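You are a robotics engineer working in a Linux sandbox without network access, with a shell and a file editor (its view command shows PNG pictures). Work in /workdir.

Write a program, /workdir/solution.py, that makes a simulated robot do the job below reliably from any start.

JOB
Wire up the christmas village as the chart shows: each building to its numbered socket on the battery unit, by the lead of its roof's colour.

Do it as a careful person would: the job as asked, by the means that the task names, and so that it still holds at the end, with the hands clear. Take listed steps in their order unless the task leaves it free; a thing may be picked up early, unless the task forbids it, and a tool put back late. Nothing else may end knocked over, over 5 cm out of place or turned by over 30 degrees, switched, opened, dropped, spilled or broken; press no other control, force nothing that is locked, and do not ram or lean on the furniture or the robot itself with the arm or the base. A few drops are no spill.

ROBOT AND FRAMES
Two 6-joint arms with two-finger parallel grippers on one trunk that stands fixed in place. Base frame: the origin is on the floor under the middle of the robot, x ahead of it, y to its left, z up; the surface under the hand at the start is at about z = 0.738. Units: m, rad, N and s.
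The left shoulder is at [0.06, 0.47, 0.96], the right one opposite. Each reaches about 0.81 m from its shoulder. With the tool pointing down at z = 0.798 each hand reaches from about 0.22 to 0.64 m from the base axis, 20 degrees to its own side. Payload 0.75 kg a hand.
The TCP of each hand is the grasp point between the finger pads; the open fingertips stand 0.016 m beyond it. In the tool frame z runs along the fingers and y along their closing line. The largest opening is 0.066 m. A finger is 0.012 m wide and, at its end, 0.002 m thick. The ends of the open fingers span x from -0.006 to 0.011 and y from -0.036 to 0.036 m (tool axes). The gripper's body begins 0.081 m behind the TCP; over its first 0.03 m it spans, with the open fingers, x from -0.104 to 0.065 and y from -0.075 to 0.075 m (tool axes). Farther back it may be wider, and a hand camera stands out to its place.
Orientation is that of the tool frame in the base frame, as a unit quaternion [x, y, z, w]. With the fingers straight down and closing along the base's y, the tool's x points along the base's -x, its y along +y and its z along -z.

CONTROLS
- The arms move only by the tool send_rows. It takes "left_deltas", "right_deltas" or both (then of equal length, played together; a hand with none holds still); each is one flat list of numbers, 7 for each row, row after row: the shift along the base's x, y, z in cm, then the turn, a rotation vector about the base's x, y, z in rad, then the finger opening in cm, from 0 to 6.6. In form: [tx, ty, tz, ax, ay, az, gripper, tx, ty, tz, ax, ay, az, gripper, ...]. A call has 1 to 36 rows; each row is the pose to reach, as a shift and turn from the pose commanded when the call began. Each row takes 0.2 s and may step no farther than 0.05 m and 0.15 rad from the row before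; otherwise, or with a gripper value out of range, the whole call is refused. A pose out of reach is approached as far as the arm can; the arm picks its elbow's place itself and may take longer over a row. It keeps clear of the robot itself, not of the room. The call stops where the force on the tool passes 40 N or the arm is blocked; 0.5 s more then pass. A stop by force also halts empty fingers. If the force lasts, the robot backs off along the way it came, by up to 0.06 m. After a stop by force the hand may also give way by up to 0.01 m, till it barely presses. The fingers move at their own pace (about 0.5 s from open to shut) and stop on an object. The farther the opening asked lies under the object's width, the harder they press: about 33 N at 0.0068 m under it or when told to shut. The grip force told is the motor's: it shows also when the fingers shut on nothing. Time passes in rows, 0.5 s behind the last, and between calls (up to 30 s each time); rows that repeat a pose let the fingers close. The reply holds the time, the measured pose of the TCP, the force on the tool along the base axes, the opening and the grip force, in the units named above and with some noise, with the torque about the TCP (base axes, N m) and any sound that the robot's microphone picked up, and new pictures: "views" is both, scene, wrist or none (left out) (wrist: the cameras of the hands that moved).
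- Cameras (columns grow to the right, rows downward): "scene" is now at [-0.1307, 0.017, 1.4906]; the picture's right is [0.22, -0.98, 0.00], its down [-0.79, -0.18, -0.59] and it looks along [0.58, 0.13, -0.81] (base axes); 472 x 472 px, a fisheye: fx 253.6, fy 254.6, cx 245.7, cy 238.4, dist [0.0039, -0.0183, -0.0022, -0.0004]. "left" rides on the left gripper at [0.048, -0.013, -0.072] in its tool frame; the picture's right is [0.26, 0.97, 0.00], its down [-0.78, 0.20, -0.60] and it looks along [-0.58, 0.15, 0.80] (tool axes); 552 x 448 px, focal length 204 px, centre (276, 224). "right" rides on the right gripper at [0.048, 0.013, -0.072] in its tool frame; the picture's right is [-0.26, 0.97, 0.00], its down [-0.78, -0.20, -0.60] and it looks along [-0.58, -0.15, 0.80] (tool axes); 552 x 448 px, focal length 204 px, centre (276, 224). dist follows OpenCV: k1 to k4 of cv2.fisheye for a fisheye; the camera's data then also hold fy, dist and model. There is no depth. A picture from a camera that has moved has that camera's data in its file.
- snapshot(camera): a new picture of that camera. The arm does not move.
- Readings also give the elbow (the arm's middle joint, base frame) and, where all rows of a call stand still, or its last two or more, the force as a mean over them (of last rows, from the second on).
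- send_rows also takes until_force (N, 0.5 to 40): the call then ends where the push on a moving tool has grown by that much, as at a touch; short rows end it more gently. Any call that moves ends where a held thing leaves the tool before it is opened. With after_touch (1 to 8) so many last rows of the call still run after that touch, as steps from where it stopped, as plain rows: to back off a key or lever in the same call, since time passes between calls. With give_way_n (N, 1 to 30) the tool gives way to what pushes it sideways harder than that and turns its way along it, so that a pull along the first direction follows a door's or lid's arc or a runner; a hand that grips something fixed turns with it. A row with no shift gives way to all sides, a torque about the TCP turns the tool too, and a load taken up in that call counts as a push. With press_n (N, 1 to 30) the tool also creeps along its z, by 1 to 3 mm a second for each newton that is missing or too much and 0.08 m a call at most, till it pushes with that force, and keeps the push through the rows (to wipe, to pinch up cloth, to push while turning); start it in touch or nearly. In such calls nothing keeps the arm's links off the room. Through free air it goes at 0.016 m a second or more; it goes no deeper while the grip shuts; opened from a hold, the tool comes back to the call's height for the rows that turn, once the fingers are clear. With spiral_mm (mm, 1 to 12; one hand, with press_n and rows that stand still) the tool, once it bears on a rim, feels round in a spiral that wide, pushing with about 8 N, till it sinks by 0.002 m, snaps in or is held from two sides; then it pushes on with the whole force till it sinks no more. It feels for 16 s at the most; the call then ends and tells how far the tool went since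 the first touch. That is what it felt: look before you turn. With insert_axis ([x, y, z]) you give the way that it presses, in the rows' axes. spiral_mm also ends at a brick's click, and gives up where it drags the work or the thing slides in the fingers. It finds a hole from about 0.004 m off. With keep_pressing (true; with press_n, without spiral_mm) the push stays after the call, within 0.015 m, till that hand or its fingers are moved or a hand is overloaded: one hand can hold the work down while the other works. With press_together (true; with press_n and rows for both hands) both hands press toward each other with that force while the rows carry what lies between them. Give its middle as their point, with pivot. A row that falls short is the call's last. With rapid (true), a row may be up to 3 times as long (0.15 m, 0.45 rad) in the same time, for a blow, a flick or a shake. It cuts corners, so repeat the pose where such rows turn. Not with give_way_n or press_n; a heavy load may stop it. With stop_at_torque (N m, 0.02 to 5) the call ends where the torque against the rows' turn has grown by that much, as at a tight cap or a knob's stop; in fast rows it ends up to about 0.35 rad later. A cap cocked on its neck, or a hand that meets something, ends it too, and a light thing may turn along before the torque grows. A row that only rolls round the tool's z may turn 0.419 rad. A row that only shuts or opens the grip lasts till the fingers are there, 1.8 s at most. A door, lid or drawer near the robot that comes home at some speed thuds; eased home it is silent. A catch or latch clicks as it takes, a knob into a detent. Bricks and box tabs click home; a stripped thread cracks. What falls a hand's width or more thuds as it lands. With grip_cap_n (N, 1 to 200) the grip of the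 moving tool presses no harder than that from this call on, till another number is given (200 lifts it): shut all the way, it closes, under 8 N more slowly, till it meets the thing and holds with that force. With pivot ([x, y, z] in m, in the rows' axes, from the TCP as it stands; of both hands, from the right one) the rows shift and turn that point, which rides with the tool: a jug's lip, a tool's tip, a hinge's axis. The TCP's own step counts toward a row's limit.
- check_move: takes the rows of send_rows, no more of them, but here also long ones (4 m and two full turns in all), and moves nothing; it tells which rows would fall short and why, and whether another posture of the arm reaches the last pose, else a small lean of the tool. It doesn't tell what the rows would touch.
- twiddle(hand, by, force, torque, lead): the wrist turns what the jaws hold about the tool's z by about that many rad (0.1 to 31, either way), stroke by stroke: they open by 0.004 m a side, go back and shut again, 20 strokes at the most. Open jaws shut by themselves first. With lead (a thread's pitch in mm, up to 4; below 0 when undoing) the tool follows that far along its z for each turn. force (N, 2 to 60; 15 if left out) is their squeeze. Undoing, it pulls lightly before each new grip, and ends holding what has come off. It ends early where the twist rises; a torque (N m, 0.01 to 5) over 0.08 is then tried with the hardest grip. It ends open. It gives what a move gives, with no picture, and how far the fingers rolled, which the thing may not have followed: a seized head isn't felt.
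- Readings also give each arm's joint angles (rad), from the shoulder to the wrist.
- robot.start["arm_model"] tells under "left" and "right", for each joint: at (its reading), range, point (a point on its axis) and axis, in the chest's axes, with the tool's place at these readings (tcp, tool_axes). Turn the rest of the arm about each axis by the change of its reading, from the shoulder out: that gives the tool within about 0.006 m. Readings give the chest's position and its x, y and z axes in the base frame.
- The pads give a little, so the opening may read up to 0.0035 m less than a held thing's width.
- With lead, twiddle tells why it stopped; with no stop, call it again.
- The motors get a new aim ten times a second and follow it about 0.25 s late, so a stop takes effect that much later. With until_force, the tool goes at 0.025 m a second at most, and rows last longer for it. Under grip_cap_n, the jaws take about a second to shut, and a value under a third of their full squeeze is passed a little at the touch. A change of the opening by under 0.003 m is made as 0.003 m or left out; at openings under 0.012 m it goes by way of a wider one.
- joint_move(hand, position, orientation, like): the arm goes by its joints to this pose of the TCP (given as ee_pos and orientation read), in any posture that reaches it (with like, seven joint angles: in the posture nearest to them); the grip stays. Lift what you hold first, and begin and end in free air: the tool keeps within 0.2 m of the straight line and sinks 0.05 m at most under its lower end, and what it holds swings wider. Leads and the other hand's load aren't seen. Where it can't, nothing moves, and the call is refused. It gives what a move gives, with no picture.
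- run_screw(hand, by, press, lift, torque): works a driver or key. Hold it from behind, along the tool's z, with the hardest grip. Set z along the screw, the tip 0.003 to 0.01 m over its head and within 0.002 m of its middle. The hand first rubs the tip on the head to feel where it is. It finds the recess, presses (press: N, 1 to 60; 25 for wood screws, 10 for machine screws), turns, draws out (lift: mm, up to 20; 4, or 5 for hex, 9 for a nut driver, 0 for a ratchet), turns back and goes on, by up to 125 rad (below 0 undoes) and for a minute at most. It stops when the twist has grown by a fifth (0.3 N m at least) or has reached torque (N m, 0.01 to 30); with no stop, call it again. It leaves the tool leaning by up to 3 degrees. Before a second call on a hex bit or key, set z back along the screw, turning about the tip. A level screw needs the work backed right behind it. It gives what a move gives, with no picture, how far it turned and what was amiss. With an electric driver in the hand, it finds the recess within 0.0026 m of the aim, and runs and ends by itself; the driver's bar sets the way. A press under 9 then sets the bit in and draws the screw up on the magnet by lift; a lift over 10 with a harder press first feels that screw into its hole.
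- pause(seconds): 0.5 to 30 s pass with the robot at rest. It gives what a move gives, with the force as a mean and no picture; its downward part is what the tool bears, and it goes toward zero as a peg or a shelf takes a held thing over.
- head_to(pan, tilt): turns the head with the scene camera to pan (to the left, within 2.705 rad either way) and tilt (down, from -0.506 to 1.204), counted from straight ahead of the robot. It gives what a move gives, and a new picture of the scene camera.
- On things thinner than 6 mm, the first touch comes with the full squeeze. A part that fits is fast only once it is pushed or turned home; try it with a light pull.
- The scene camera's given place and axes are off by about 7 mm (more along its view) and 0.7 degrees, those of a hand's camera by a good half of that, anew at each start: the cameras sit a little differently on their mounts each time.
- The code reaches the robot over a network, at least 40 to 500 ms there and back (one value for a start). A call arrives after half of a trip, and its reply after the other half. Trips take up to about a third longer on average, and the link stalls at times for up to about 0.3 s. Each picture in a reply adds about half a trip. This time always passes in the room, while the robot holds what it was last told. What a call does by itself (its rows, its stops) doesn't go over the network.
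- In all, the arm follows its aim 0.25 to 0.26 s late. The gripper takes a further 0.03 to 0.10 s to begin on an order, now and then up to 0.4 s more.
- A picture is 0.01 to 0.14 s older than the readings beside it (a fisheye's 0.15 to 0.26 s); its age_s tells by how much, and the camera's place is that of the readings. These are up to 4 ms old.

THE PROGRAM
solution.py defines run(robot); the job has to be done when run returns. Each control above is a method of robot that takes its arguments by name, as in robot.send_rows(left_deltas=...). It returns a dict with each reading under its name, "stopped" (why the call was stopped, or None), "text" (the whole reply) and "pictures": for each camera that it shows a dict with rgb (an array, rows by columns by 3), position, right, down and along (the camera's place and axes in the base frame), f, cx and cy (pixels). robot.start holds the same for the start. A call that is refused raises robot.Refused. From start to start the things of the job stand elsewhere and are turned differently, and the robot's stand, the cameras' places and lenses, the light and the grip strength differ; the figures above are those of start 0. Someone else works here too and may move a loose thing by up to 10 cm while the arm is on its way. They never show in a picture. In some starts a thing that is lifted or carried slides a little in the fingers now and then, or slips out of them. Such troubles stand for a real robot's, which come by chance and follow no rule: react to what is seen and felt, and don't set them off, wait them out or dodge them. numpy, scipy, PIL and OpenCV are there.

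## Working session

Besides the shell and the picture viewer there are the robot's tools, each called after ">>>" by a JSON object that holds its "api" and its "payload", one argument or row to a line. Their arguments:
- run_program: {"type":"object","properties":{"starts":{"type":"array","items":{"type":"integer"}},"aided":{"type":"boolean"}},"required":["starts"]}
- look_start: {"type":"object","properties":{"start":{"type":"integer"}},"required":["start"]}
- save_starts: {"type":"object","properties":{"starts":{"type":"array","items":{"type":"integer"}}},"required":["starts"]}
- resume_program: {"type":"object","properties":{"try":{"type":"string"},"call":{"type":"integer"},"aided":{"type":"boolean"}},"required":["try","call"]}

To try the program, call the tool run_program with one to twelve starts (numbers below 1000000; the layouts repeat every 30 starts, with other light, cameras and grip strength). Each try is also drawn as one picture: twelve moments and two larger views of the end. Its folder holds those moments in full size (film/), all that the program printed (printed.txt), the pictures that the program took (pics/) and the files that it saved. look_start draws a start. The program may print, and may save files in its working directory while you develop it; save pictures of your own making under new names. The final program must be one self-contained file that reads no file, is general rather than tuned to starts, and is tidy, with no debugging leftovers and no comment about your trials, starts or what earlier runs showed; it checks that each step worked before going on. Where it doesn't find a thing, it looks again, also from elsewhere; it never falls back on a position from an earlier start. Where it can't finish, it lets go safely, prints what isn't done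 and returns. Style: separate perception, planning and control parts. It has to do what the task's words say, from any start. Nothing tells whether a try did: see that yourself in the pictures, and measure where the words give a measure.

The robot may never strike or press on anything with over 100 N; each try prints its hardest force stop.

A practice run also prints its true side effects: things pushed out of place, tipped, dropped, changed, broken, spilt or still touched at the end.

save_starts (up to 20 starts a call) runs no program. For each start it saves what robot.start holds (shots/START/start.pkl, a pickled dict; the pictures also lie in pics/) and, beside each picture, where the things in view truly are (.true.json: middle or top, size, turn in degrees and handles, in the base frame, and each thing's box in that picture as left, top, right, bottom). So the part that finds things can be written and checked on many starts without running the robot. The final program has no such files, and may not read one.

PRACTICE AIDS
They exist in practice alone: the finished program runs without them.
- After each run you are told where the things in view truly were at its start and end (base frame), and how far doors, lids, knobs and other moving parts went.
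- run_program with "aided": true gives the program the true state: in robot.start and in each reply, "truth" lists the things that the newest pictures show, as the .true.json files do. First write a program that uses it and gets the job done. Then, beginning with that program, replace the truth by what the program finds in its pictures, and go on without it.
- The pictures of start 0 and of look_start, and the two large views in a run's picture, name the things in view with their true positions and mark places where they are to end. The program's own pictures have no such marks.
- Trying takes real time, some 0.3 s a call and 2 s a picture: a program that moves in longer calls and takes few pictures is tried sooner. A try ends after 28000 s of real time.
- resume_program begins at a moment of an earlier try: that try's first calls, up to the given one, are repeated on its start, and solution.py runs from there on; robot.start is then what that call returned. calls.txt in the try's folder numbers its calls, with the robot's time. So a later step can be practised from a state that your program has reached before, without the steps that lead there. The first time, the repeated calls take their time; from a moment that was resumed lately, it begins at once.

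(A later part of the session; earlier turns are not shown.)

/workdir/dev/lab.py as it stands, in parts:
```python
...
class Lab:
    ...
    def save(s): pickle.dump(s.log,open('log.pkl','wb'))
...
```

View /workdir/dev/v/end0.png

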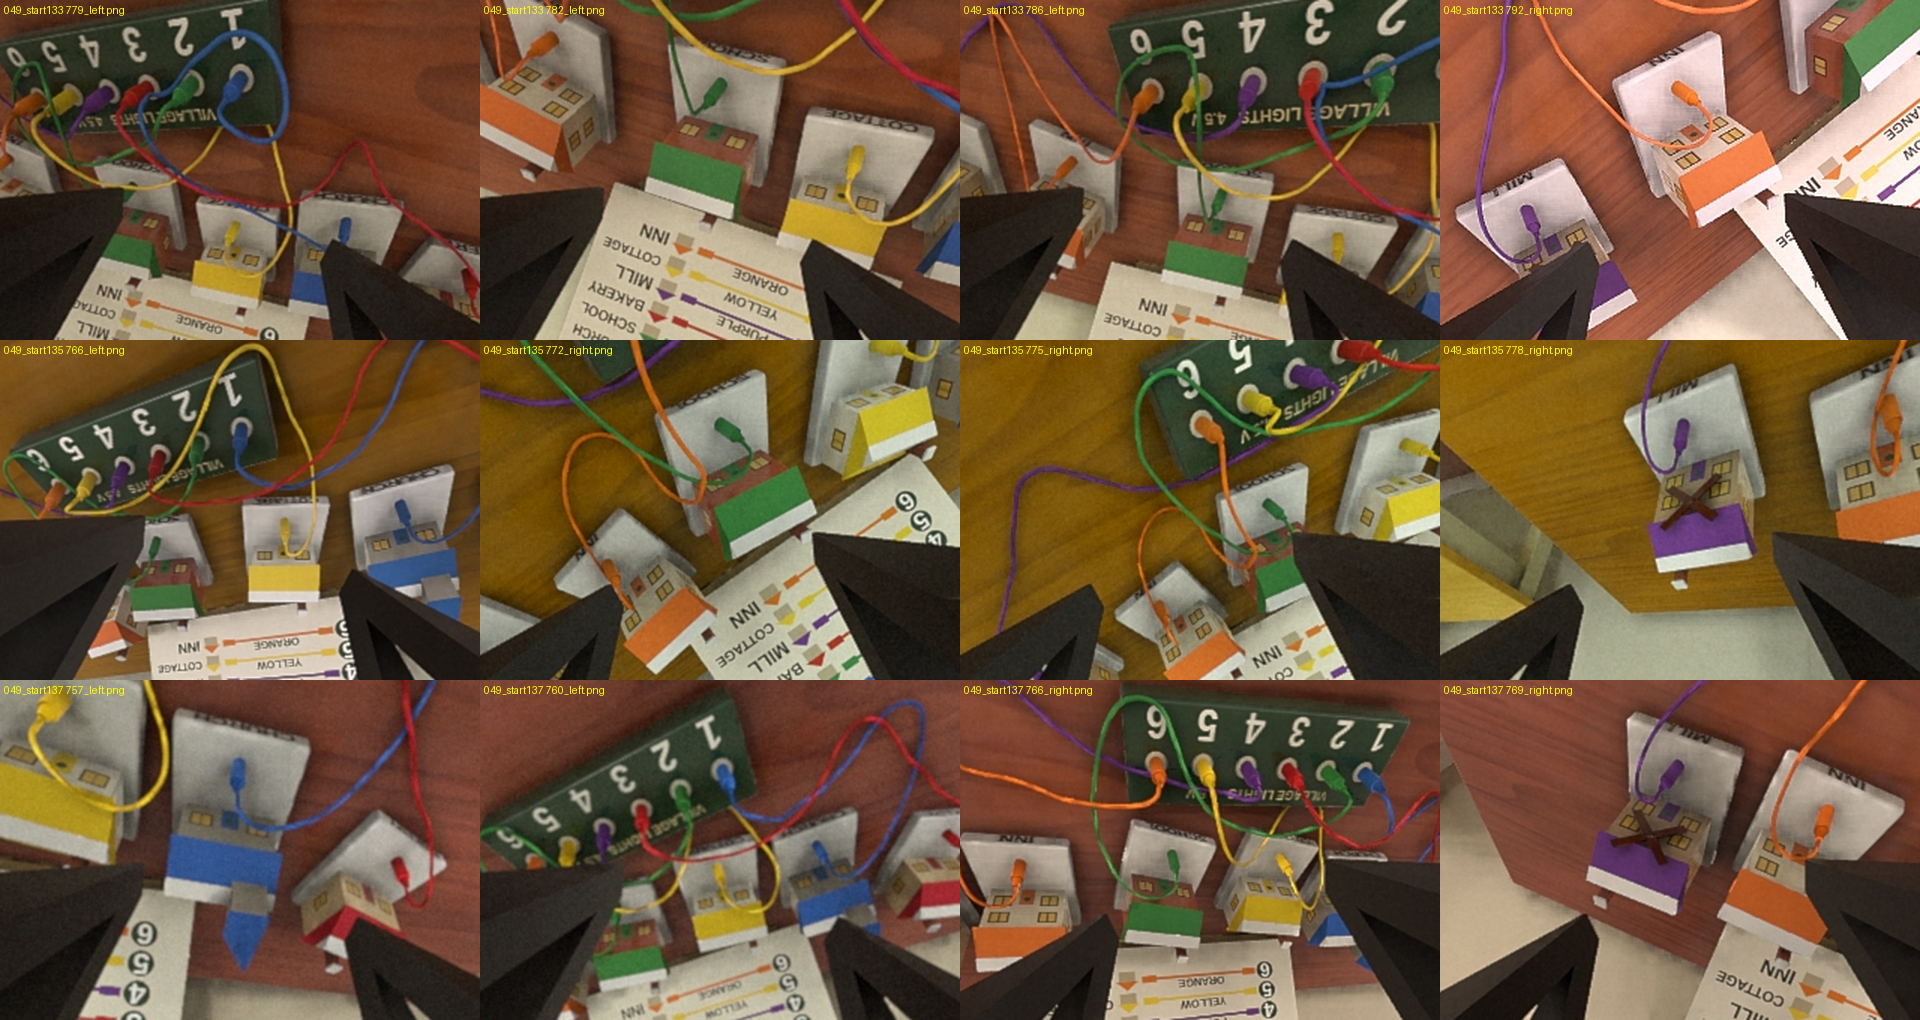

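View /workdir/dev/v/end1.png

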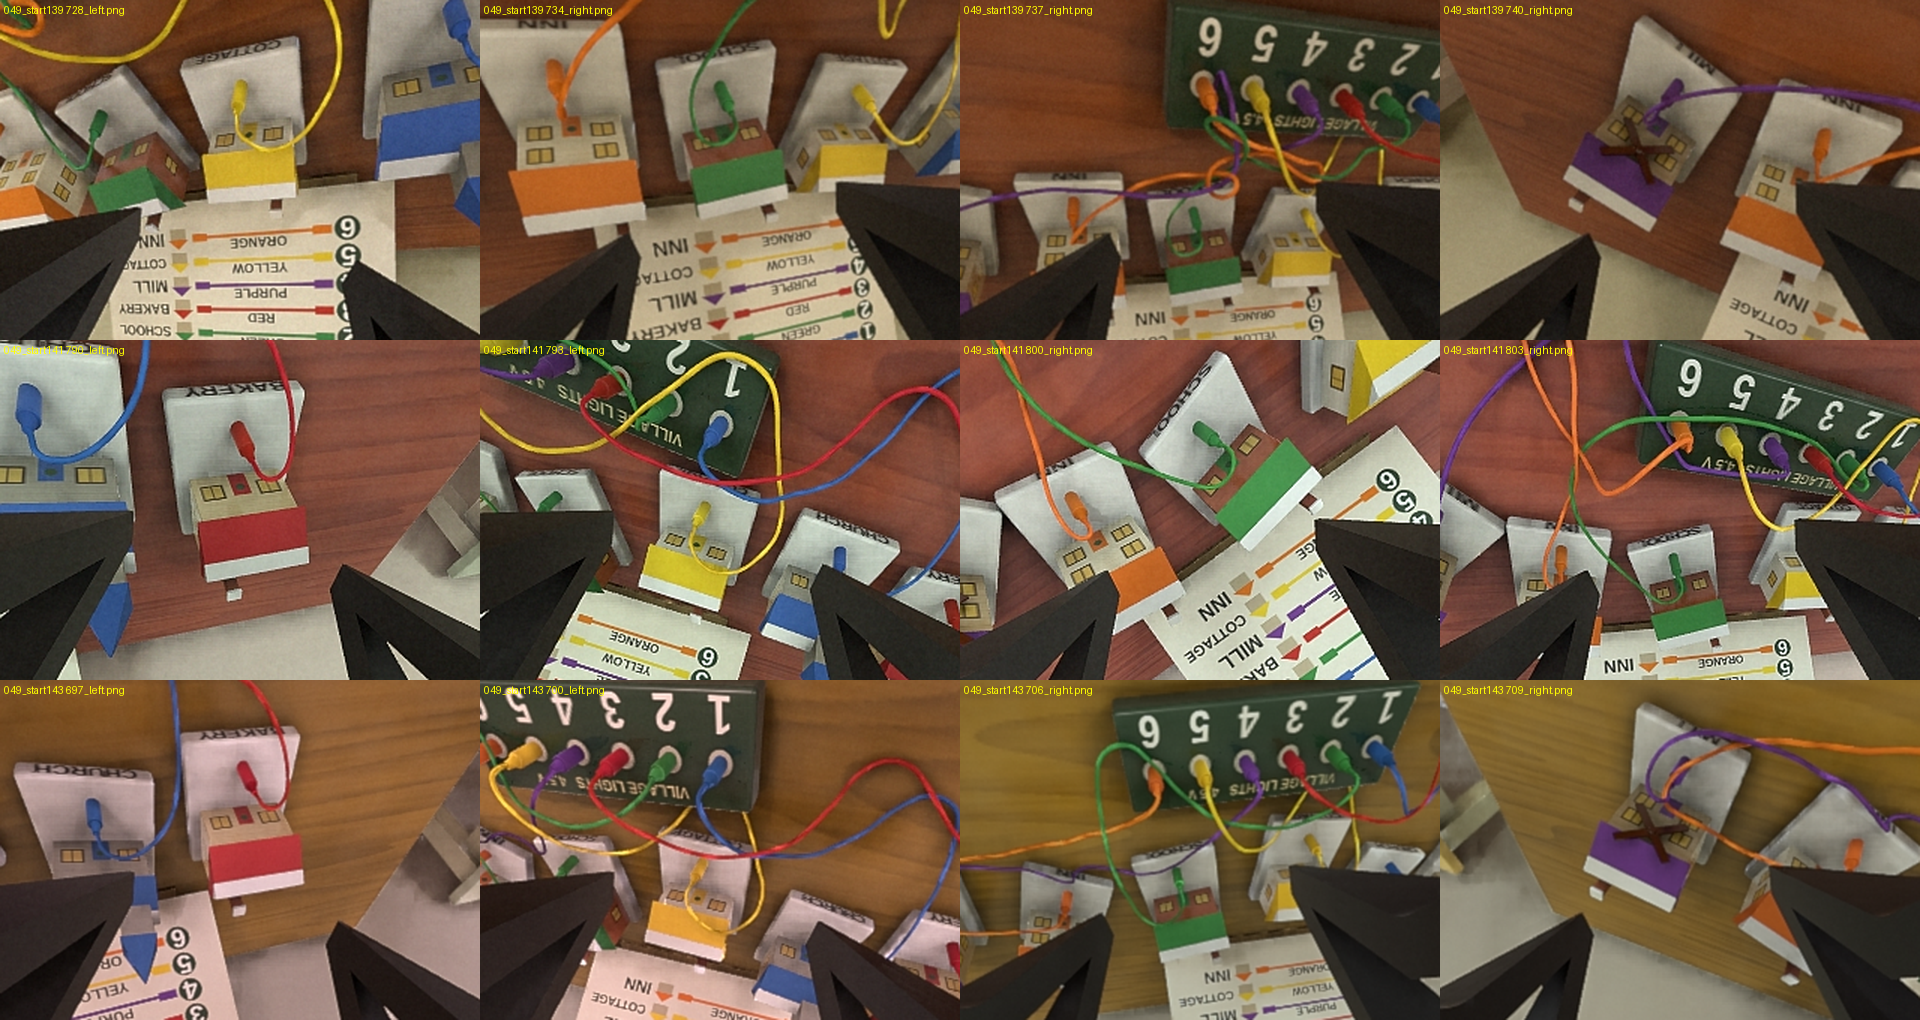

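View /workdir/dev/v/end2.png

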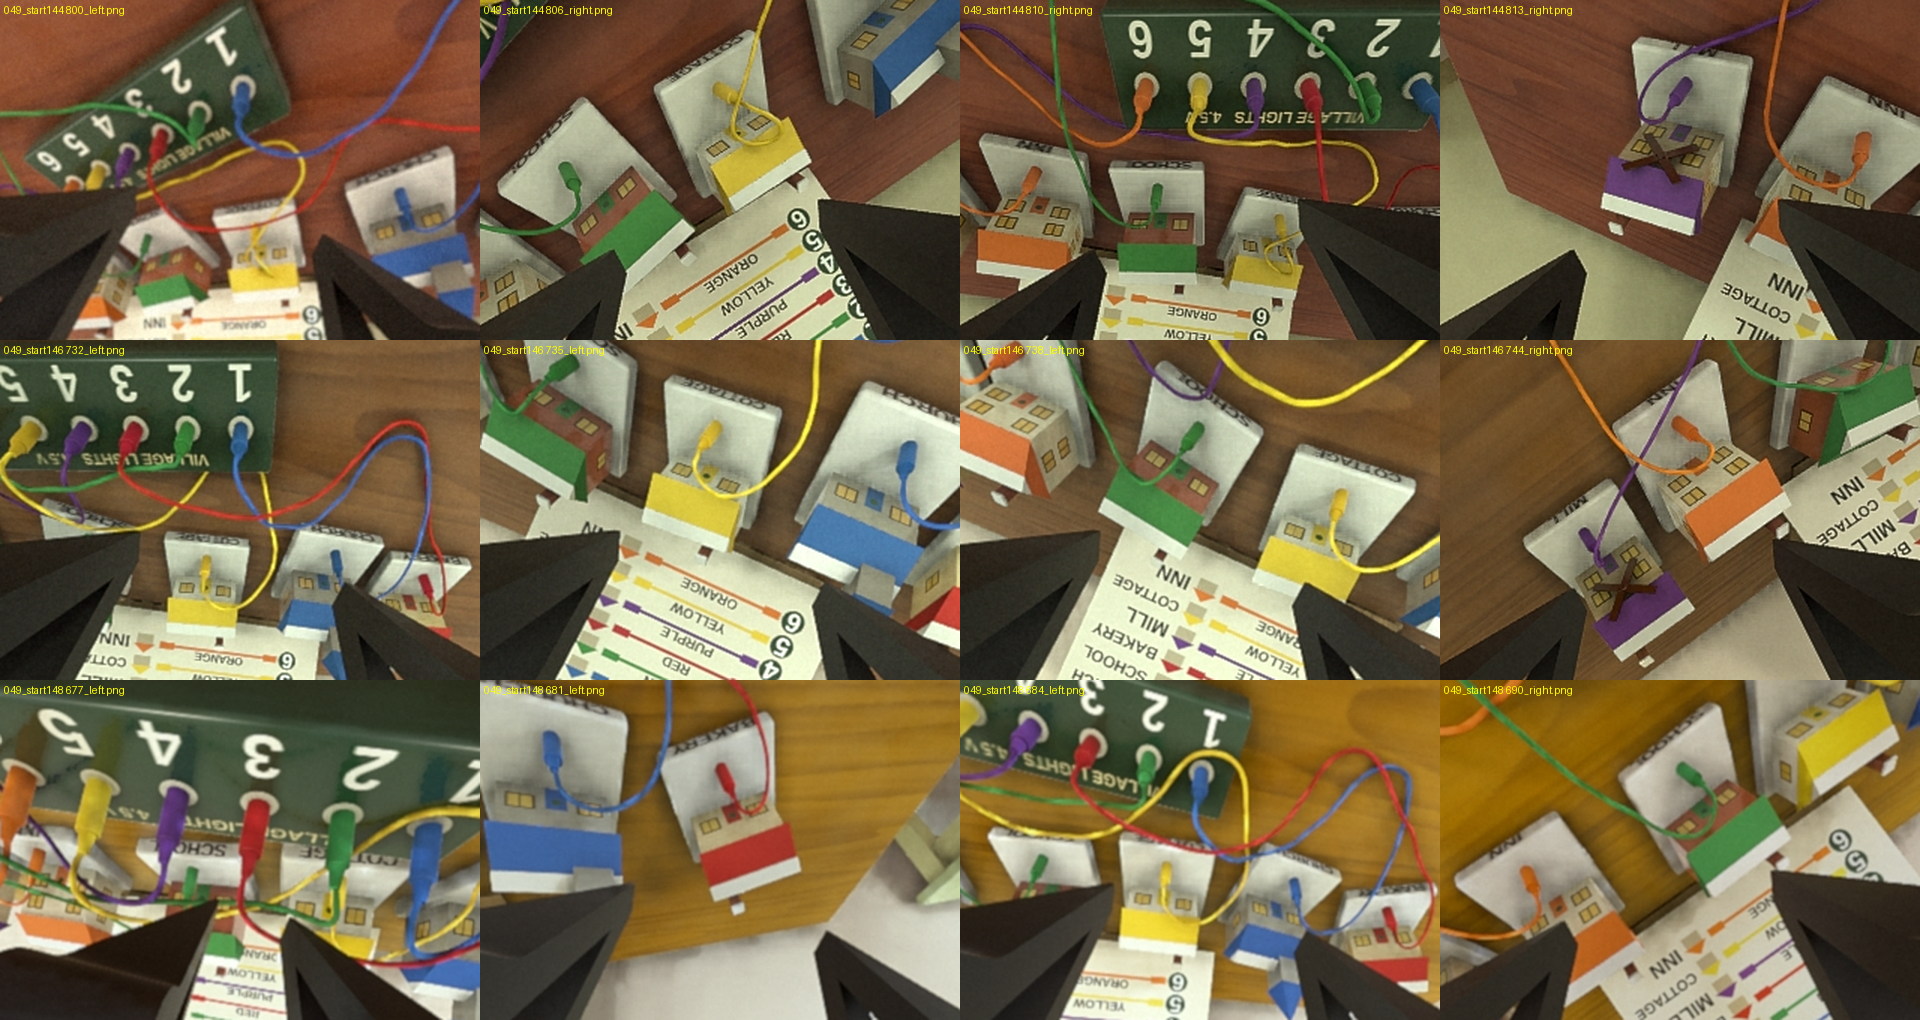

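View /workdir/dev/v/end3.png

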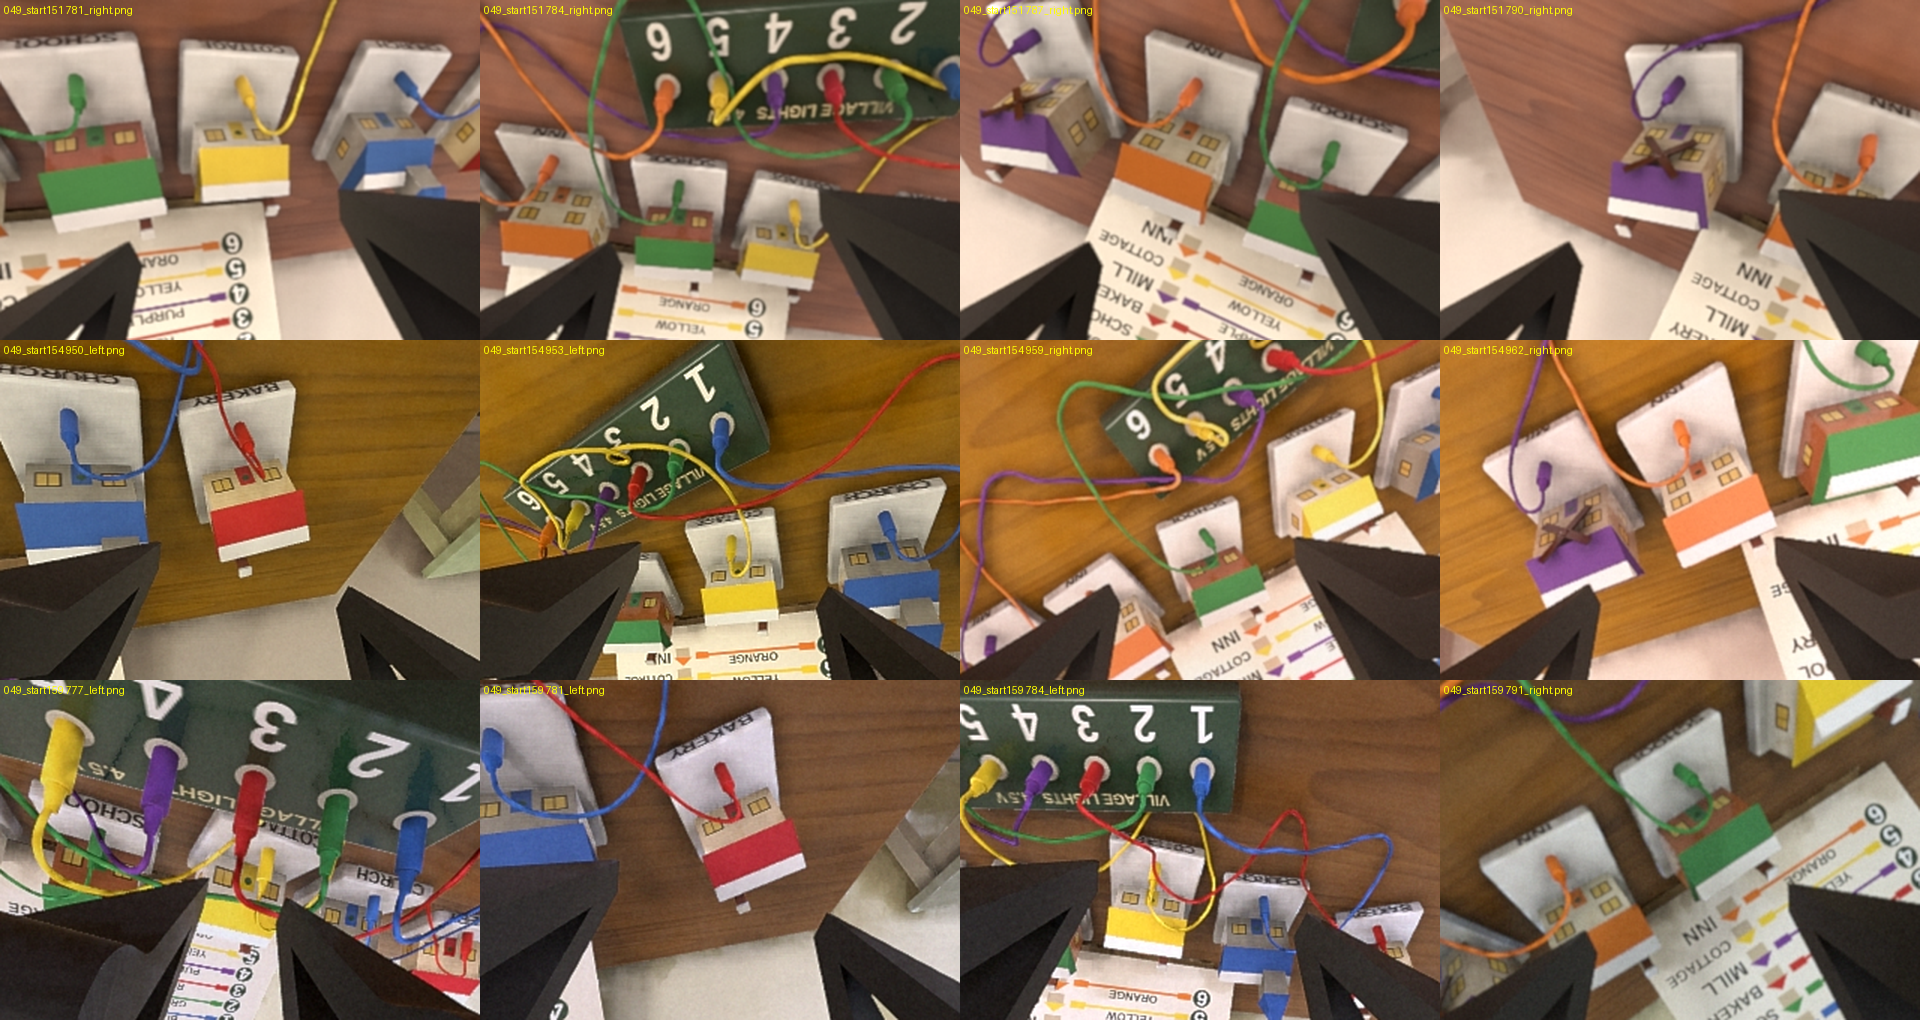

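```bash
cd /workdir; python - <<'P'
import glob
from PIL import Image,ImageDraw
sel=[(133,-5),(139,-6),(139,-5),(141,-1),(141,-2),(148,-1)]
M=Image.new('RGB',(3*552,2*448))
for i,(s,k) in enumerate(sel):
    f=sorted(glob.glob(f'runs/049_start{s}/pics/*.png'),key=lambda f:int(f.split('/')[-1].split('_')[0]))[k]
    im=Image.open(f).convert('RGB');ImageDraw.Draw(im).text((4,4),f,fill=(255,255,0));M.paste(im,(i%3*552,i//3*448))
M.save('dev/v/a.png')
P
```

```text
(no output)
```

View /workdir/dev/v/a.png

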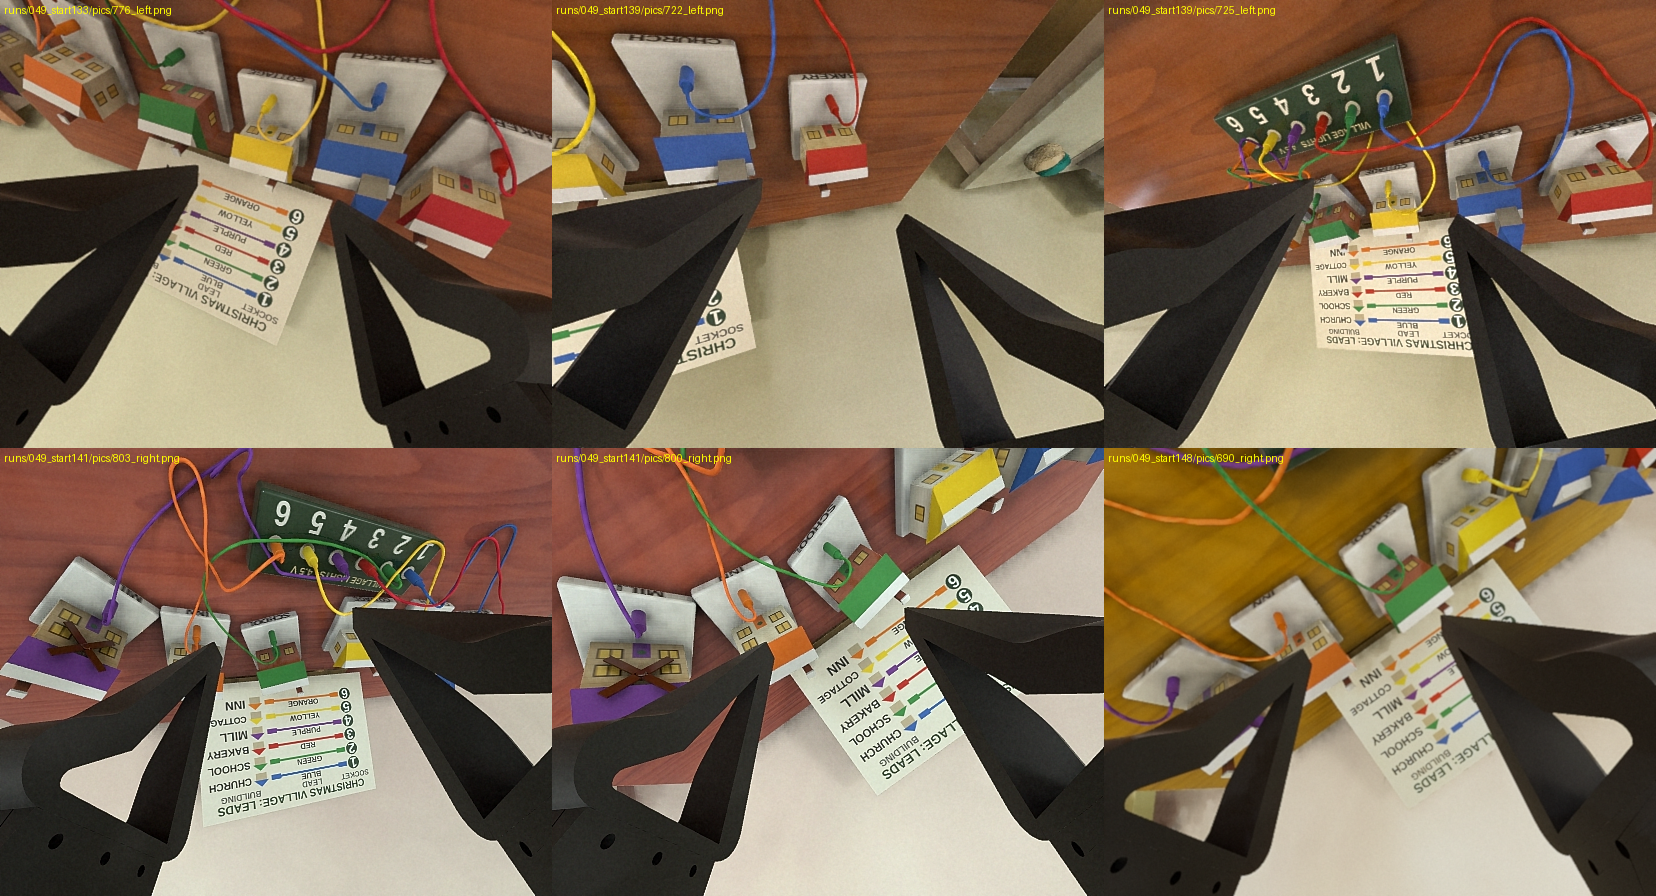

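>>> {"api": "run_program", "payload": {
  "starts": [180,182,183,185,186,188,190,194,198,200,205,209]
}}

```text
start 180: the program ran to its end; ended at 1242 s after 750 calls; force stops 0; side effects: none; picture: runs/050_start180/film.png
truly, at the start (base frame, m): red lead middle [0.354, 0.387, 0.732]; red plug middle [0.287, 0.242, 0.736], turned 162.0 degrees; red plug middle [0.323, 0.231, 0.736], turned 162.0 degrees; blue lead middle [0.303, 0.279, 0.733]; blue plug middle [0.289, 0.14, 0.736], turned 178.0 degrees; blue plug middle [0.328, 0.138, 0.736], turned 178.0 degrees; yellow lead middle [0.465, 0.38, 0.732]; yellow plug middle [0.438, 0.239, 0.736], turned 176.0 degrees; yellow plug middle [0.474, 0.236, 0.736], turned 176.0 degrees; green lead middle [0.317, -0.203, 0.732]; green plug middle [0.246, -0.078, 0.736], turned 23.0 degrees; green plug middle [0.281, -0.064, 0.736], turned 23.0 degrees; orange lead middle [0.329, -0.306, 0.733]; orange plug middle [0.339, -0.164, 0.736], turned -15.0 degrees; orange plug middle [0.38, -0.17, 0.736], turned -5.0 degrees; purple lead middle [0.443, -0.313, 0.732]
truly, at the end (base frame, m): red lead middle [0.472, 0.286, 0.777]; red plug middle [0.417, 0.078, 0.779], turned 94.0 degrees; blue lead middle [0.476, 0.278, 0.775]; blue plug middle [0.568, 0.265, 0.762], turned 104.0 degrees; yellow lead middle [0.477, 0.137, 0.797]; yellow plug middle [0.429, -0.001, 0.779], turned 55.0 degrees; yellow plug middle [0.533, 0.129, 0.763], turned 113.0 degrees; green lead middle [0.45, 0.017, 0.8]; green plug middle [0.41, 0.117, 0.78], turned -171.0 degrees; green plug middle [0.538, -0.043, 0.762], turned 107.0 degrees; orange lead middle [0.479, -0.168, 0.773]; orange plug middle [0.435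, -0.041, 0.779], turned 121.0 degrees; orange plug middle [0.539, -0.169, 0.761], turned 91.0 degrees; purple lead middle [0.45, -0.167, 0.769]; purple plug middle [0.422, 0.038, 0.779], turned 105.0 degrees; purple plug middle [0.535, -0.318, 0.762], turned 72.0 degrees
12 of 12 plugs are home in their sockets.

start 182: the program ran to its end; ended at 1153 s after 697 calls; force stops 0; side effects: none; picture: runs/050_start182/film.png
truly, at the start (base frame, m): red lead middle [0.239, 0.278, 0.715]; red plug middle [0.289, 0.131, 0.737], turned -151.0 degrees; red plug middle [0.323, 0.15, 0.737], turned -151.0 degrees; blue lead middle [0.423, 0.413, 0.733]; blue plug middle [0.393, 0.272, 0.737], turned 174.0 degrees; blue plug middle [0.431, 0.269, 0.737], turned 176.0 degrees; yellow lead middle [0.494, 0.394, 0.733]; yellow plug middle [0.484, 0.25, 0.737], turned -173.0 degrees; yellow plug middle [0.521, 0.252, 0.737], turned -172.0 degrees; green lead middle [0.327, -0.264, 0.733]; green plug middle [0.305, -0.122, 0.737], turned 2.0 degrees; green plug middle [0.342, -0.121, 0.737], turned 2.0 degrees; orange lead middle [0.47, -0.257, 0.733]; orange plug middle [0.443, -0.115, 0.737], turned 3.0 degrees; orange plug middle [0.481, -0.113, 0.737], turned 3.0 degrees; purple lead middle [0.556, -0.269, 0.733]
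truly, at the end (base frame, m): red lead middle [0.5, 0.284, 0.778]; red plug middle [0.469, 0.077, 0.781], turned 70.0 degrees; blue lead middle [0.512, 0.29, 0.773]; blue plug middle [0.483, 0.155, 0.782], turned 57.0 degrees; blue plug middle [0.578, 0.315, 0.763], turned 104.0 degrees; yellow lead middle [0.493, 0.143, 0.796]; yellow plug middle [0.455, -0.002, 0.781], turned 28.0 degrees; yellow plug middle [0.564, 0.163, 0.764], turned 71.0 degrees; green lead middle [0.515, -0.002, 0.816]; green plug middle [0.476, 0.116, 0.781], turned 137.0 degrees; green plug middle [0.611, 0.024, 0.763], turned 41.0 degrees; orange lead middle [0.516, -0.149, 0.778]; orange plug middle [0.448, -0.042, 0.781], turned 147.0 degrees; orange plug middle [0.605, -0.139, 0.763], turned 98.0 degrees; purple lead middle [0.519, -0.162, 0.769]; purple plug middle [0.462, 0.037, 0.781], turned 98.0 degrees
12 of 12 plugs are home in their sockets.

start 183: the program ran to its end; ended at 1073 s after 665 calls; force stops 0; side effects: none; picture: runs/050_start183/film.png
truly, at the start (base frame, m): red lead middle [0.317, 0.194, 0.747]; red plug middle [0.228, 0.064, 0.75], turned 150.0 degrees; red plug middle [0.259, 0.045, 0.75], turned 150.0 degrees; blue lead middle [0.355, 0.301, 0.746]; blue plug middle [0.341, 0.157, 0.75], turned -174.0 degrees; blue plug middle [0.388, 0.162, 0.75], turned 175.0 degrees; yellow lead middle [0.457, 0.257, 0.746]; yellow plug middle [0.435, 0.114, 0.75], turned 178.0 degrees; yellow plug middle [0.472, 0.113, 0.75], turned 178.0 degrees; green lead middle [0.234, -0.389, 0.746]; green plug middle [0.26, -0.247, 0.75], turned -18.0 degrees; green plug middle [0.296, -0.259, 0.75], turned -18.0 degrees; orange lead middle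 [0.329, -0.268, 0.746]; orange plug middle [0.242, -0.152, 0.75], turned 23.0 degrees; orange plug middle [0.277, -0.137, 0.75], turned 23.0 degrees; purple lead middle [0.449, -0.385, 0.746]
truly, at the end (base frame, m): red lead middle [0.489, 0.155, 0.8]; red plug middle [0.391, -0.035, 0.795], turned 72.0 degrees; blue lead middle [0.509, 0.154, 0.8]; blue plug middle [0.404, 0.044, 0.794], turned 44.0 degrees; blue plug middle [0.554, 0.14, 0.776], turned 97.0 degrees; yellow lead middle [0.474, -0.005, 0.794]; yellow plug middle [0.378, -0.114, 0.794], turned 11.0 degrees; yellow plug middle [0.511, 0.013, 0.776], turned 18.0 degrees; green lead middle [0.465, -0.122, 0.793]; green plug middle [0.398, 0.005, 0.794], turned 135.0 degrees; green plug middle [0.534, -0.126, 0.776], turned 98.0 degrees; orange lead middle [0.434, -0.276, 0.792]; orange plug middle [0.371, -0.153, 0.794], turned 88.0 degrees; orange plug middle [0.531, -0.272, 0.776], turned 74.0 degrees; purple lead middle [0.417, -0.282, 0.788]; purple plug middle [0.385, -0.074, 0.794], turned 86.0 degrees
12 of 12 plugs are home in their sockets.

start 185: the program ran to its end; ended at 1152 s after 644 calls; force stops 0; side effects: none; picture: runs/050_start185/film.png
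truly, at the start (base frame, m): red lead middle [0.359, 0.335, 0.738]; red plug middle [0.294, 0.189, 0.741], turned 169.0 degrees; red plug middle [0.335, 0.177, 0.741], turned 164.0 degrees; blue lead middle [0.292, 0.226, 0.737]; blue plug middle [0.301, 0.083, 0.741], turned -170.0 degrees; blue plug middle [0.339, 0.09, 0.741], turned -170.0 degrees; yellow lead middle [0.449, 0.351, 0.738]; yellow plug middle [0.461, 0.208, 0.741], turned -168.0 degrees; yellow plug middle [0.498, 0.215, 0.741], turned -168.0 degrees; green lead middle [0.382, -0.359, 0.737]; green plug middle [0.333, -0.223, 0.741], turned 13.0 degrees; green plug middle [0.369, -0.216, 0.741], turned 13.0 degrees; orange lead middle [0.446, -0.34, 0.737]; orange plug middle [0.417, -0.2, 0.741], turned 3.0 degrees; orange plug middle [0.454, -0.196, 0.741], turned 3.0 degrees; purple lead middle [0.558, -0.335, 0.737]
truly, at the end (base frame, m): red lead middle [0.52, 0.187, 0.786]; red plug middle [0.563, 0.377, 0.768], turned -15.0 degrees; red plug middle [0.469, 0.009, 0.785], turned -59.0 degrees; blue lead middle [0.535, 0.232, 0.793]; blue plug middle [0.491, 0.086, 0.785], turned 67.0 degrees; blue plug middle [0.566, 0.225, 0.767], turned 103.0 degrees; yellow lead middle [0.496, 0.082, 0.788]; yellow plug middle [0.447, -0.068, 0.785], turned 39.0 degrees; yellow plug middle [0.579, 0.101, 0.768], turned 103.0 degrees; green lead middle [0.527, -0.09, 0.794]; green plug middle [0.48, 0.048, 0.785], turned 110.0 degrees; green plug middle [0.607, -0.069, 0.767], turned 107.0 degrees; orange lead middle [0.519, -0.229, 0.785]; orange plug middle [0.436, -0.106, 0.786], turned 120.0 degrees; orange plug middle [0.604, -0.21, 0.767], turned 90.0 degrees; purple lead middle [0.529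, -0.232, 0.768]
12 of 12 plugs are home in their sockets.

start 186: the program ran to its end; ended at 1076 s after 673 calls; force stops 0; side effects: none; picture: runs/050_start186/film.png
truly, at the start (base frame, m): red lead middle [0.441, 0.331, 0.741]; red plug middle [0.33, 0.216, 0.743], turned 143.0 degrees; red plug middle [0.361, 0.195, 0.743], turned 142.0 degrees; blue lead middle [0.341, 0.253, 0.741]; blue plug middle [0.327, 0.114, 0.743], turned 178.0 degrees; blue plug middle [0.366, 0.114, 0.743], turned 178.0 degrees; yellow lead middle [0.504, 0.326, 0.739]; yellow plug middle [0.483, 0.176, 0.743], turned 176.0 degrees; yellow plug middle [0.523, 0.191, 0.743], turned 176.0 degrees; green lead middle [0.234, -0.314, 0.738]; green plug middle [0.268, -0.174, 0.743], turned -22.0 degrees; green plug middle [0.304, -0.188, 0.743], turned -22.0 degrees; orange lead middle [0.366, -0.34, 0.739]; orange plug middle [0.343, -0.198, 0.743], turned 2.0 degrees; orange plug middle [0.381, -0.197, 0.743], turned 2.0 degrees; purple lead middle [0.47, -0.36, 0.739]
truly, at the end (base frame, m): red lead middle [0.489, 0.221, 0.79]; red plug middle [0.446, 0.011, 0.787], turned 67.0 degrees; red plug middle [0.58, 0.361, 0.769], turned 114.0 degrees; blue lead middle [0.51, 0.222, 0.783]; blue plug middle [0.462, 0.09, 0.787], turned 69.0 degrees; blue plug middle [0.596, 0.208, 0.769], turned 99.0 degrees; yellow lead middle [0.492, 0.053, 0.81]; yellow plug middle [0.43, -0.067, 0.787], turned 34.0 degrees; yellow plug middle [0.601, 0.05, 0.769], turned 88.0 degrees; green lead middle [0.495, -0.089, 0.828]; green plug middle [0.454, 0.05, 0.787], turned 104.0 degrees; orange lead middle [0.489, -0.226, 0.786]; orange plug middle [0.422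, -0.106, 0.787], turned 126.0 degrees; orange plug middle [0.577, -0.224, 0.769], turned 82.0 degrees; purple lead middle [0.47, -0.235, 0.781]; purple plug middle [0.438, -0.028, 0.787], turned 92.0 degrees
12 of 12 plugs are home in their sockets.

start 188: the program ran to its end; ended at 1312 s after 736 calls; force stops 0; side effects: none; picture: runs/050_start188/film.png
truly, at the start (base frame, m): red lead middle [0.373, 0.297, 0.748]; red plug middle [0.33, 0.144, 0.752], turned 171.0 degrees; red plug middle [0.367, 0.138, 0.752], turned 171.0 degrees; blue lead middle [0.511, 0.384, 0.749]; blue plug middle [0.453, 0.253, 0.752], turned 162.0 degrees; blue plug middle [0.489, 0.242, 0.752], turned 162.0 degrees; yellow lead middle [0.563, 0.409, 0.749]; yellow plug middle [0.539, 0.269, 0.752], turned 173.0 degrees; yellow plug middle [0.574, 0.263, 0.752], turned 178.0 degrees; green lead middle [0.367, -0.225, 0.748]; green plug middle [0.344, -0.083, 0.752], turned 2.0 degrees; green plug middle [0.381, -0.082, 0.752], turned 2.0 degrees; orange lead middle [0.477, -0.319, 0.748]; orange plug middle [0.466, -0.176, 0.752], turned -3.0 degrees; orange plug middle [0.504, -0.178, 0.752], turned -3.0 degrees; purple lead middle [0.564, -0.327, 0.748]
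truly, at the end (base frame, m): red lead middle [0.558, 0.239, 0.794]; red plug middle [0.499, 0.04, 0.796], turned 79.0 degrees; red plug middle [0.658, 0.382, 0.778], turned 107.0 degrees; blue lead middle [0.604, 0.196, 0.796]; blue plug middle [0.51, 0.119, 0.797], turned -56.0 degrees; blue plug middle [0.636, 0.237, 0.778], turned 127.0 degrees; yellow lead middle [0.596, 0.102, 0.809]; yellow plug middle [0.631, 0.117, 0.778], turned 83.0 degrees; green lead middle [0.569, -0.025, 0.794]; green plug middle [0.504, 0.079, 0.796], turned 141.0 degrees; green plug middle [0.595, -0.002, 0.778], turned 150.0 degrees; orange lead middle [0.548, -0.194, 0.79]; orange plug middle [0.65, -0.177, 0.778], turned 86.0 degrees; orange plug middle [0.483, -0.079, 0.796], turned 60.0 degrees; purple lead middle [0.532, -0.205, 0.783]; purple plug middle [0.494, 0.0, 0.796], turned 95.0 degrees
12 of 12 plugs are home in their sockets.

start 190: the program ran to its end; ended at 1135 s after 652 calls; force stops 0; side effects: none; picture: runs/050_start190/film.png
truly, at the start (base frame, m): red lead middle [0.385, 0.411, 0.733]; red plug middle [0.272, 0.3, 0.736], turned 143.0 degrees; red plug middle [0.302, 0.276, 0.736], turned 138.0 degrees; blue lead middle [0.352, 0.394, 0.733]; blue plug middle [0.351, 0.247, 0.736], turned -176.0 degrees; blue plug middle [0.417, 0.263, 0.736], turned -166.0 degrees; yellow lead middle [0.506, 0.437, 0.732]; yellow plug middle [0.468, 0.305, 0.736], turned 155.0 degrees; yellow plug middle [0.501, 0.29, 0.736], turned 155.0 degrees; green lead middle [0.333, -0.229, 0.734]; green plug middle [0.28, -0.093, 0.736], turned 13.0 degrees; green plug middle [0.315, -0.088, 0.736], turned 10.0 degrees; orange lead middle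 [0.308, -0.232, 0.733]; orange plug middle [0.382, -0.109, 0.736], turned -33.0 degrees; orange plug middle [0.412, -0.132, 0.736], turned -35.0 degrees; purple lead middle [0.481, -0.28, 0.732]
truly, at the end (base frame, m): red lead middle [0.476, 0.306, 0.78]; blue lead middle [0.49, 0.304, 0.775]; blue plug middle [0.583, 0.294, 0.762], turned 94.0 degrees; yellow lead middle [0.514, 0.146, 0.781]; yellow plug middle [0.571, 0.176, 0.762], turned 83.0 degrees; green lead middle [0.486, -0.005, 0.782]; green plug middle [0.584, 0.002, 0.762], turned 120.0 degrees; orange lead middle [0.479, -0.105, 0.764]; orange plug middle [0.551, -0.134, 0.762], turned 81.0 degrees; purple lead middle [0.506, -0.141, 0.766]; purple plug middle [0.597, -0.283, 0.762], turned 69.0 degrees; model bakery middle [0.606, 0.443, 0.785], turned -91.0 degrees
12 of 12 plugs are home in their sockets.

start 194: the program ran to its end; ended at 1298 s after 773 calls; force stops 0; side effects: none; picture: runs/050_start194/film.png
truly, at the start (base frame, m): red lead middle [0.217, 0.283, 0.707]; red plug middle [0.296, 0.158, 0.742], turned -138.0 degrees; red plug middle [0.324, 0.183, 0.742], turned -136.0 degrees; blue lead middle [0.41, 0.427, 0.739]; blue plug middle [0.401, 0.282, 0.742], turned -176.0 degrees; blue plug middle [0.439, 0.288, 0.742], turned -170.0 degrees; yellow lead middle [0.46, 0.423, 0.739]; yellow plug middle [0.475, 0.28, 0.742], turned -175.0 degrees; yellow plug middle [0.51, 0.288, 0.742], turned -165.0 degrees; green lead middle [0.294, -0.154, 0.738]; green plug middle [0.294, -0.01, 0.742], turned -7.0 degrees; green plug middle [0.331, -0.015, 0.742], turned -7.0 degrees; orange lead middle [0.483, -0.27, 0.739]; orange plug middle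 [0.422, -0.143, 0.742], turned 15.0 degrees; orange plug middle [0.456, -0.126, 0.742], turned 15.0 degrees; purple lead middle [0.512, -0.256, 0.739]
truly, at the end (base frame, m): red lead middle [0.516, 0.297, 0.777]; red plug middle [0.457, 0.105, 0.786], turned 109.0 degrees; red plug middle [0.592, 0.437, 0.768], turned 30.0 degrees; blue lead middle [0.564, 0.331, 0.772]; blue plug middle [0.583, 0.3, 0.768], turned 97.0 degrees; blue plug middle [0.419, 0.212, 0.742], turned -74.0 degrees; yellow lead middle [0.524, 0.176, 0.78]; yellow plug middle [0.483, 0.029, 0.786], turned 60.0 degrees; yellow plug middle [0.596, 0.182, 0.768], turned 83.0 degrees; green lead middle [0.514, 0.022, 0.814]; green plug middle [0.444, 0.143, 0.786], turned 166.0 degrees; green plug middle [0.604, 0.052, 0.768], turned 76.0 degrees; orange lead middle [0.544, -0.135, 0.783]; orange plug middle [0.496, -0.009, 0.787], turned 140.0 degrees; orange plug middle [0.596, -0.111, 0.768], turned 72.0 degrees; purple lead middle [0.529, -0.13, 0.772]
Not done: the blue lead at the battery unit (the plug or its socket is out of reach).
11 of 12 plugs are home in their sockets.

start 198: the program ran to its end; ended at 1131 s after 708 calls; force stops 0; side effects: none; picture: runs/050_start198/film.png
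truly, at the start (base frame, m): red lead middle [0.341, 0.39, 0.745]; red plug middle [0.301, 0.234, 0.748], turned 171.0 degrees; red plug middle [0.345, 0.233, 0.748], turned 178.0 degrees; blue lead middle [0.371, 0.285, 0.744]; blue plug middle [0.285, 0.171, 0.748], turned 158.0 degrees; blue plug middle [0.318, 0.15, 0.748], turned 150.0 degrees; yellow lead middle [0.467, 0.418, 0.744]; yellow plug middle [0.483, 0.275, 0.748], turned -166.0 degrees; yellow plug middle [0.519, 0.284, 0.748], turned -166.0 degrees; green lead middle [0.282, -0.251, 0.744]; green plug middle [0.276, -0.107, 0.748], turned -5.0 degrees; green plug middle [0.314, -0.11, 0.748], turned -5.0 degrees; orange lead middle [0.422, -0.319, 0.744]; orange plug middle [0.4, -0.177, 0.748], turned 1.0 degrees; orange plug middle [0.438, -0.176, 0.748], turned 1.0 degrees; purple lead middle [0.501, -0.26, 0.744]
truly, at the end (base frame, m): red lead middle [0.477, 0.289, 0.789]; red plug middle [0.426, 0.083, 0.792], turned 92.0 degrees; red plug middle [0.583, 0.43, 0.774], turned 125.0 degrees; blue lead middle [0.496, 0.279, 0.79]; blue plug middle [0.433, 0.162, 0.792], turned 57.0 degrees; blue plug middle [0.585, 0.289, 0.774], turned 105.0 degrees; yellow lead middle [0.505, 0.116, 0.793]; yellow plug middle [0.419, 0.003, 0.792], turned 29.0 degrees; yellow plug middle [0.534, 0.134, 0.775], turned 29.0 degrees; green lead middle [0.492, -0.017, 0.81]; green plug middle [0.43, 0.123, 0.792], turned 134.0 degrees; green plug middle [0.582, -0.027, 0.774], turned 113.0 degrees; orange lead middle [0.495, -0.179, 0.79]; orange plug middle [0.415, -0.037, 0.792], turned 88.0 degrees; orange plug middle [0.571, -0.152, 0.774], turned 83.0 degrees; purple lead middle [0.495, -0.144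, 0.779]
12 of 12 plugs are home in their sockets.

start 200: the program ran to its end; ended at 1313 s after 703 calls; force stops 0; side effects: none; picture: runs/050_start200/film.png
truly, at the start (base frame, m): red lead middle [0.425, 0.209, 0.751]; red plug middle [0.325, 0.084, 0.754], turned 150.0 degrees; red plug middle [0.359, 0.066, 0.754], turned 148.0 degrees; blue lead middle [0.414, 0.298, 0.75]; blue plug middle [0.391, 0.154, 0.754], turned 175.0 degrees; blue plug middle [0.431, 0.155, 0.754], turned 175.0 degrees; yellow lead middle [0.487, 0.282, 0.75]; yellow plug middle [0.486, 0.138, 0.754], turned -175.0 degrees; yellow plug middle [0.523, 0.143, 0.754], turned -173.0 degrees; green lead middle [0.286, -0.284, 0.748]; green plug middle [0.347, -0.153, 0.754], turned -33.0 degrees; green plug middle [0.378, -0.174, 0.754], turned -33.0 degrees; orange lead middle [0.402, -0.39, 0.75]; orange plug middle [0.418, -0.247, 0.754], turned -14.0 degrees; orange plug middle [0.455, -0.256, 0.754], turned -14.0 degrees; purple lead middle [0.503, -0.434, 0.75]
truly, at the end (base frame, m): red lead middle [0.518, 0.15, 0.821]; red plug middle [0.486, -0.023, 0.797], turned -18.0 degrees; red plug middle [0.547, 0.332, 0.779], turned 60.0 degrees; blue lead middle [0.515, 0.139, 0.81]; blue plug middle [0.498, 0.056, 0.797], turned 43.0 degrees; blue plug middle [0.582, 0.176, 0.779], turned 96.0 degrees; yellow lead middle [0.524, 0.045, 0.809]; yellow plug middle [0.474, -0.102, 0.797], turned 25.0 degrees; yellow plug middle [0.597, 0.047, 0.779], turned 83.0 degrees; green lead middle [0.521, -0.122, 0.824]; green plug middle [0.492, 0.017, 0.797], turned 106.0 degrees; green plug middle [0.612, -0.112, 0.779], turned 110.0 degrees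; orange lead middle [0.524, -0.274, 0.795]; orange plug middle [0.468, -0.141, 0.797], turned 119.0 degrees; orange plug middle [0.609, -0.279, 0.78], turned 80.0 degrees; purple lead middle [0.535, -0.269, 0.78]
12 of 12 plugs are home in their sockets.

start 205: the program ran to its end; ended at 1093 s after 643 calls; force stops 0; side effects: none; picture: runs/050_start205/film.png
truly, at the start (base frame, m): red lead middle [0.388, 0.139, 0.738]; red plug middle [0.356, -0.018, 0.74], turned -179.0 degrees; red plug middle [0.393, -0.017, 0.74], turned -179.0 degrees; blue lead middle [0.433, 0.204, 0.736]; blue plug middle [0.357, 0.082, 0.74], turned 156.0 degrees; blue plug middle [0.392, 0.066, 0.74], turned 156.0 degrees; yellow lead middle [0.534, 0.306, 0.736]; yellow plug middle [0.506, 0.165, 0.74], turned 176.0 degrees; yellow plug middle [0.542, 0.162, 0.74], turned 176.0 degrees; green lead middle [0.312, -0.334, 0.736]; green plug middle [0.342, -0.197, 0.74], turned -18.0 degrees; green plug middle [0.377, -0.208, 0.74], turned -18.0 degrees; orange lead middle [0.361, -0.418, 0.736]; orange plug middle [0.359, -0.274, 0.74], turned -7.0 degrees; orange plug middle [0.397, -0.278, 0.74], turned -7.0 degrees; purple lead middle [0.481, -0.378, 0.736]
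truly, at the end (base frame, m): red lead middle [0.557, 0.158, 0.778]; red plug middle [0.481, -0.034, 0.783], turned 89.0 degrees; red plug middle [0.667, 0.296, 0.765], turned 99.0 degrees; blue lead middle [0.554, 0.166, 0.783]; blue plug middle [0.49, 0.045, 0.783], turned 80.0 degrees; blue plug middle [0.632, 0.135, 0.765], turned 89.0 degrees; yellow lead middle [0.565, -0.009, 0.784]; yellow plug middle [0.471, -0.114, 0.783], turned 1.0 degrees; yellow plug middle [0.604, 0.005, 0.766], turned 42.0 degrees; green lead middle [0.518, -0.153, 0.821]; green plug middle [0.485, 0.005, 0.784], turned 133.0 degrees; green plug middle [0.598, -0.141, 0.766], turned 79.0 degrees; orange lead middle [0.537, -0.241, 0.799]; orange plug middle [0.466, -0.153, 0.784], turned 132.0 degrees; orange plug middle [0.593, -0.307, 0.766], turned 79.0 degrees; purple lead middle [0.503, -0.285, 0.764]
12 of 12 plugs are home in their sockets.

start 209: the program ran to its end; ended at 1184 s after 658 calls; force stops 0; side effects: none; picture: runs/050_start209/film.png
truly, at the start (base frame, m): red lead middle [0.381, 0.272, 0.734]; red plug middle [0.306, 0.132, 0.738], turned 159.0 degrees; red plug middle [0.341, 0.118, 0.738], turned 159.0 degrees; blue lead middle [0.42, 0.375, 0.735]; blue plug middle [0.381, 0.24, 0.738], turned 168.0 degrees; blue plug middle [0.419, 0.228, 0.738], turned 171.0 degrees; yellow lead middle [0.485, 0.415, 0.734]; yellow plug middle [0.453, 0.274, 0.738], turned 175.0 degrees; yellow plug middle [0.489, 0.27, 0.738], turned 175.0 degrees; green lead middle [0.353, -0.27, 0.734]; green plug middle [0.322, -0.129, 0.738], turned 6.0 degrees; green plug middle [0.359, -0.126, 0.738], turned 5.0 degrees; orange lead middle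 [0.367, -0.16, 0.735]; orange plug middle [0.281, -0.049, 0.738], turned 32.0 degrees; orange plug middle [0.314, -0.029, 0.738], turned 32.0 degrees; purple lead middle [0.488, -0.292, 0.734]
truly, at the end (base frame, m): red lead middle [0.509, 0.259, 0.791]; blue lead middle [0.502, 0.26, 0.78]; yellow lead middle [0.483, 0.128, 0.806]; yellow plug middle [0.58, 0.126, 0.763], turned 113.0 degrees; green lead middle [0.521, -0.027, 0.782]; green plug middle [0.582, -0.021, 0.763], turned 114.0 degrees; orange lead middle [0.512, -0.111, 0.775]; orange plug middle [0.572, -0.141, 0.763], turned -69.0 degrees; purple lead middle [0.56, -0.148, 0.759]; purple plug middle [0.666, -0.273, 0.763], turned 141.0 degrees
12 of 12 plugs are home in their sockets.
```

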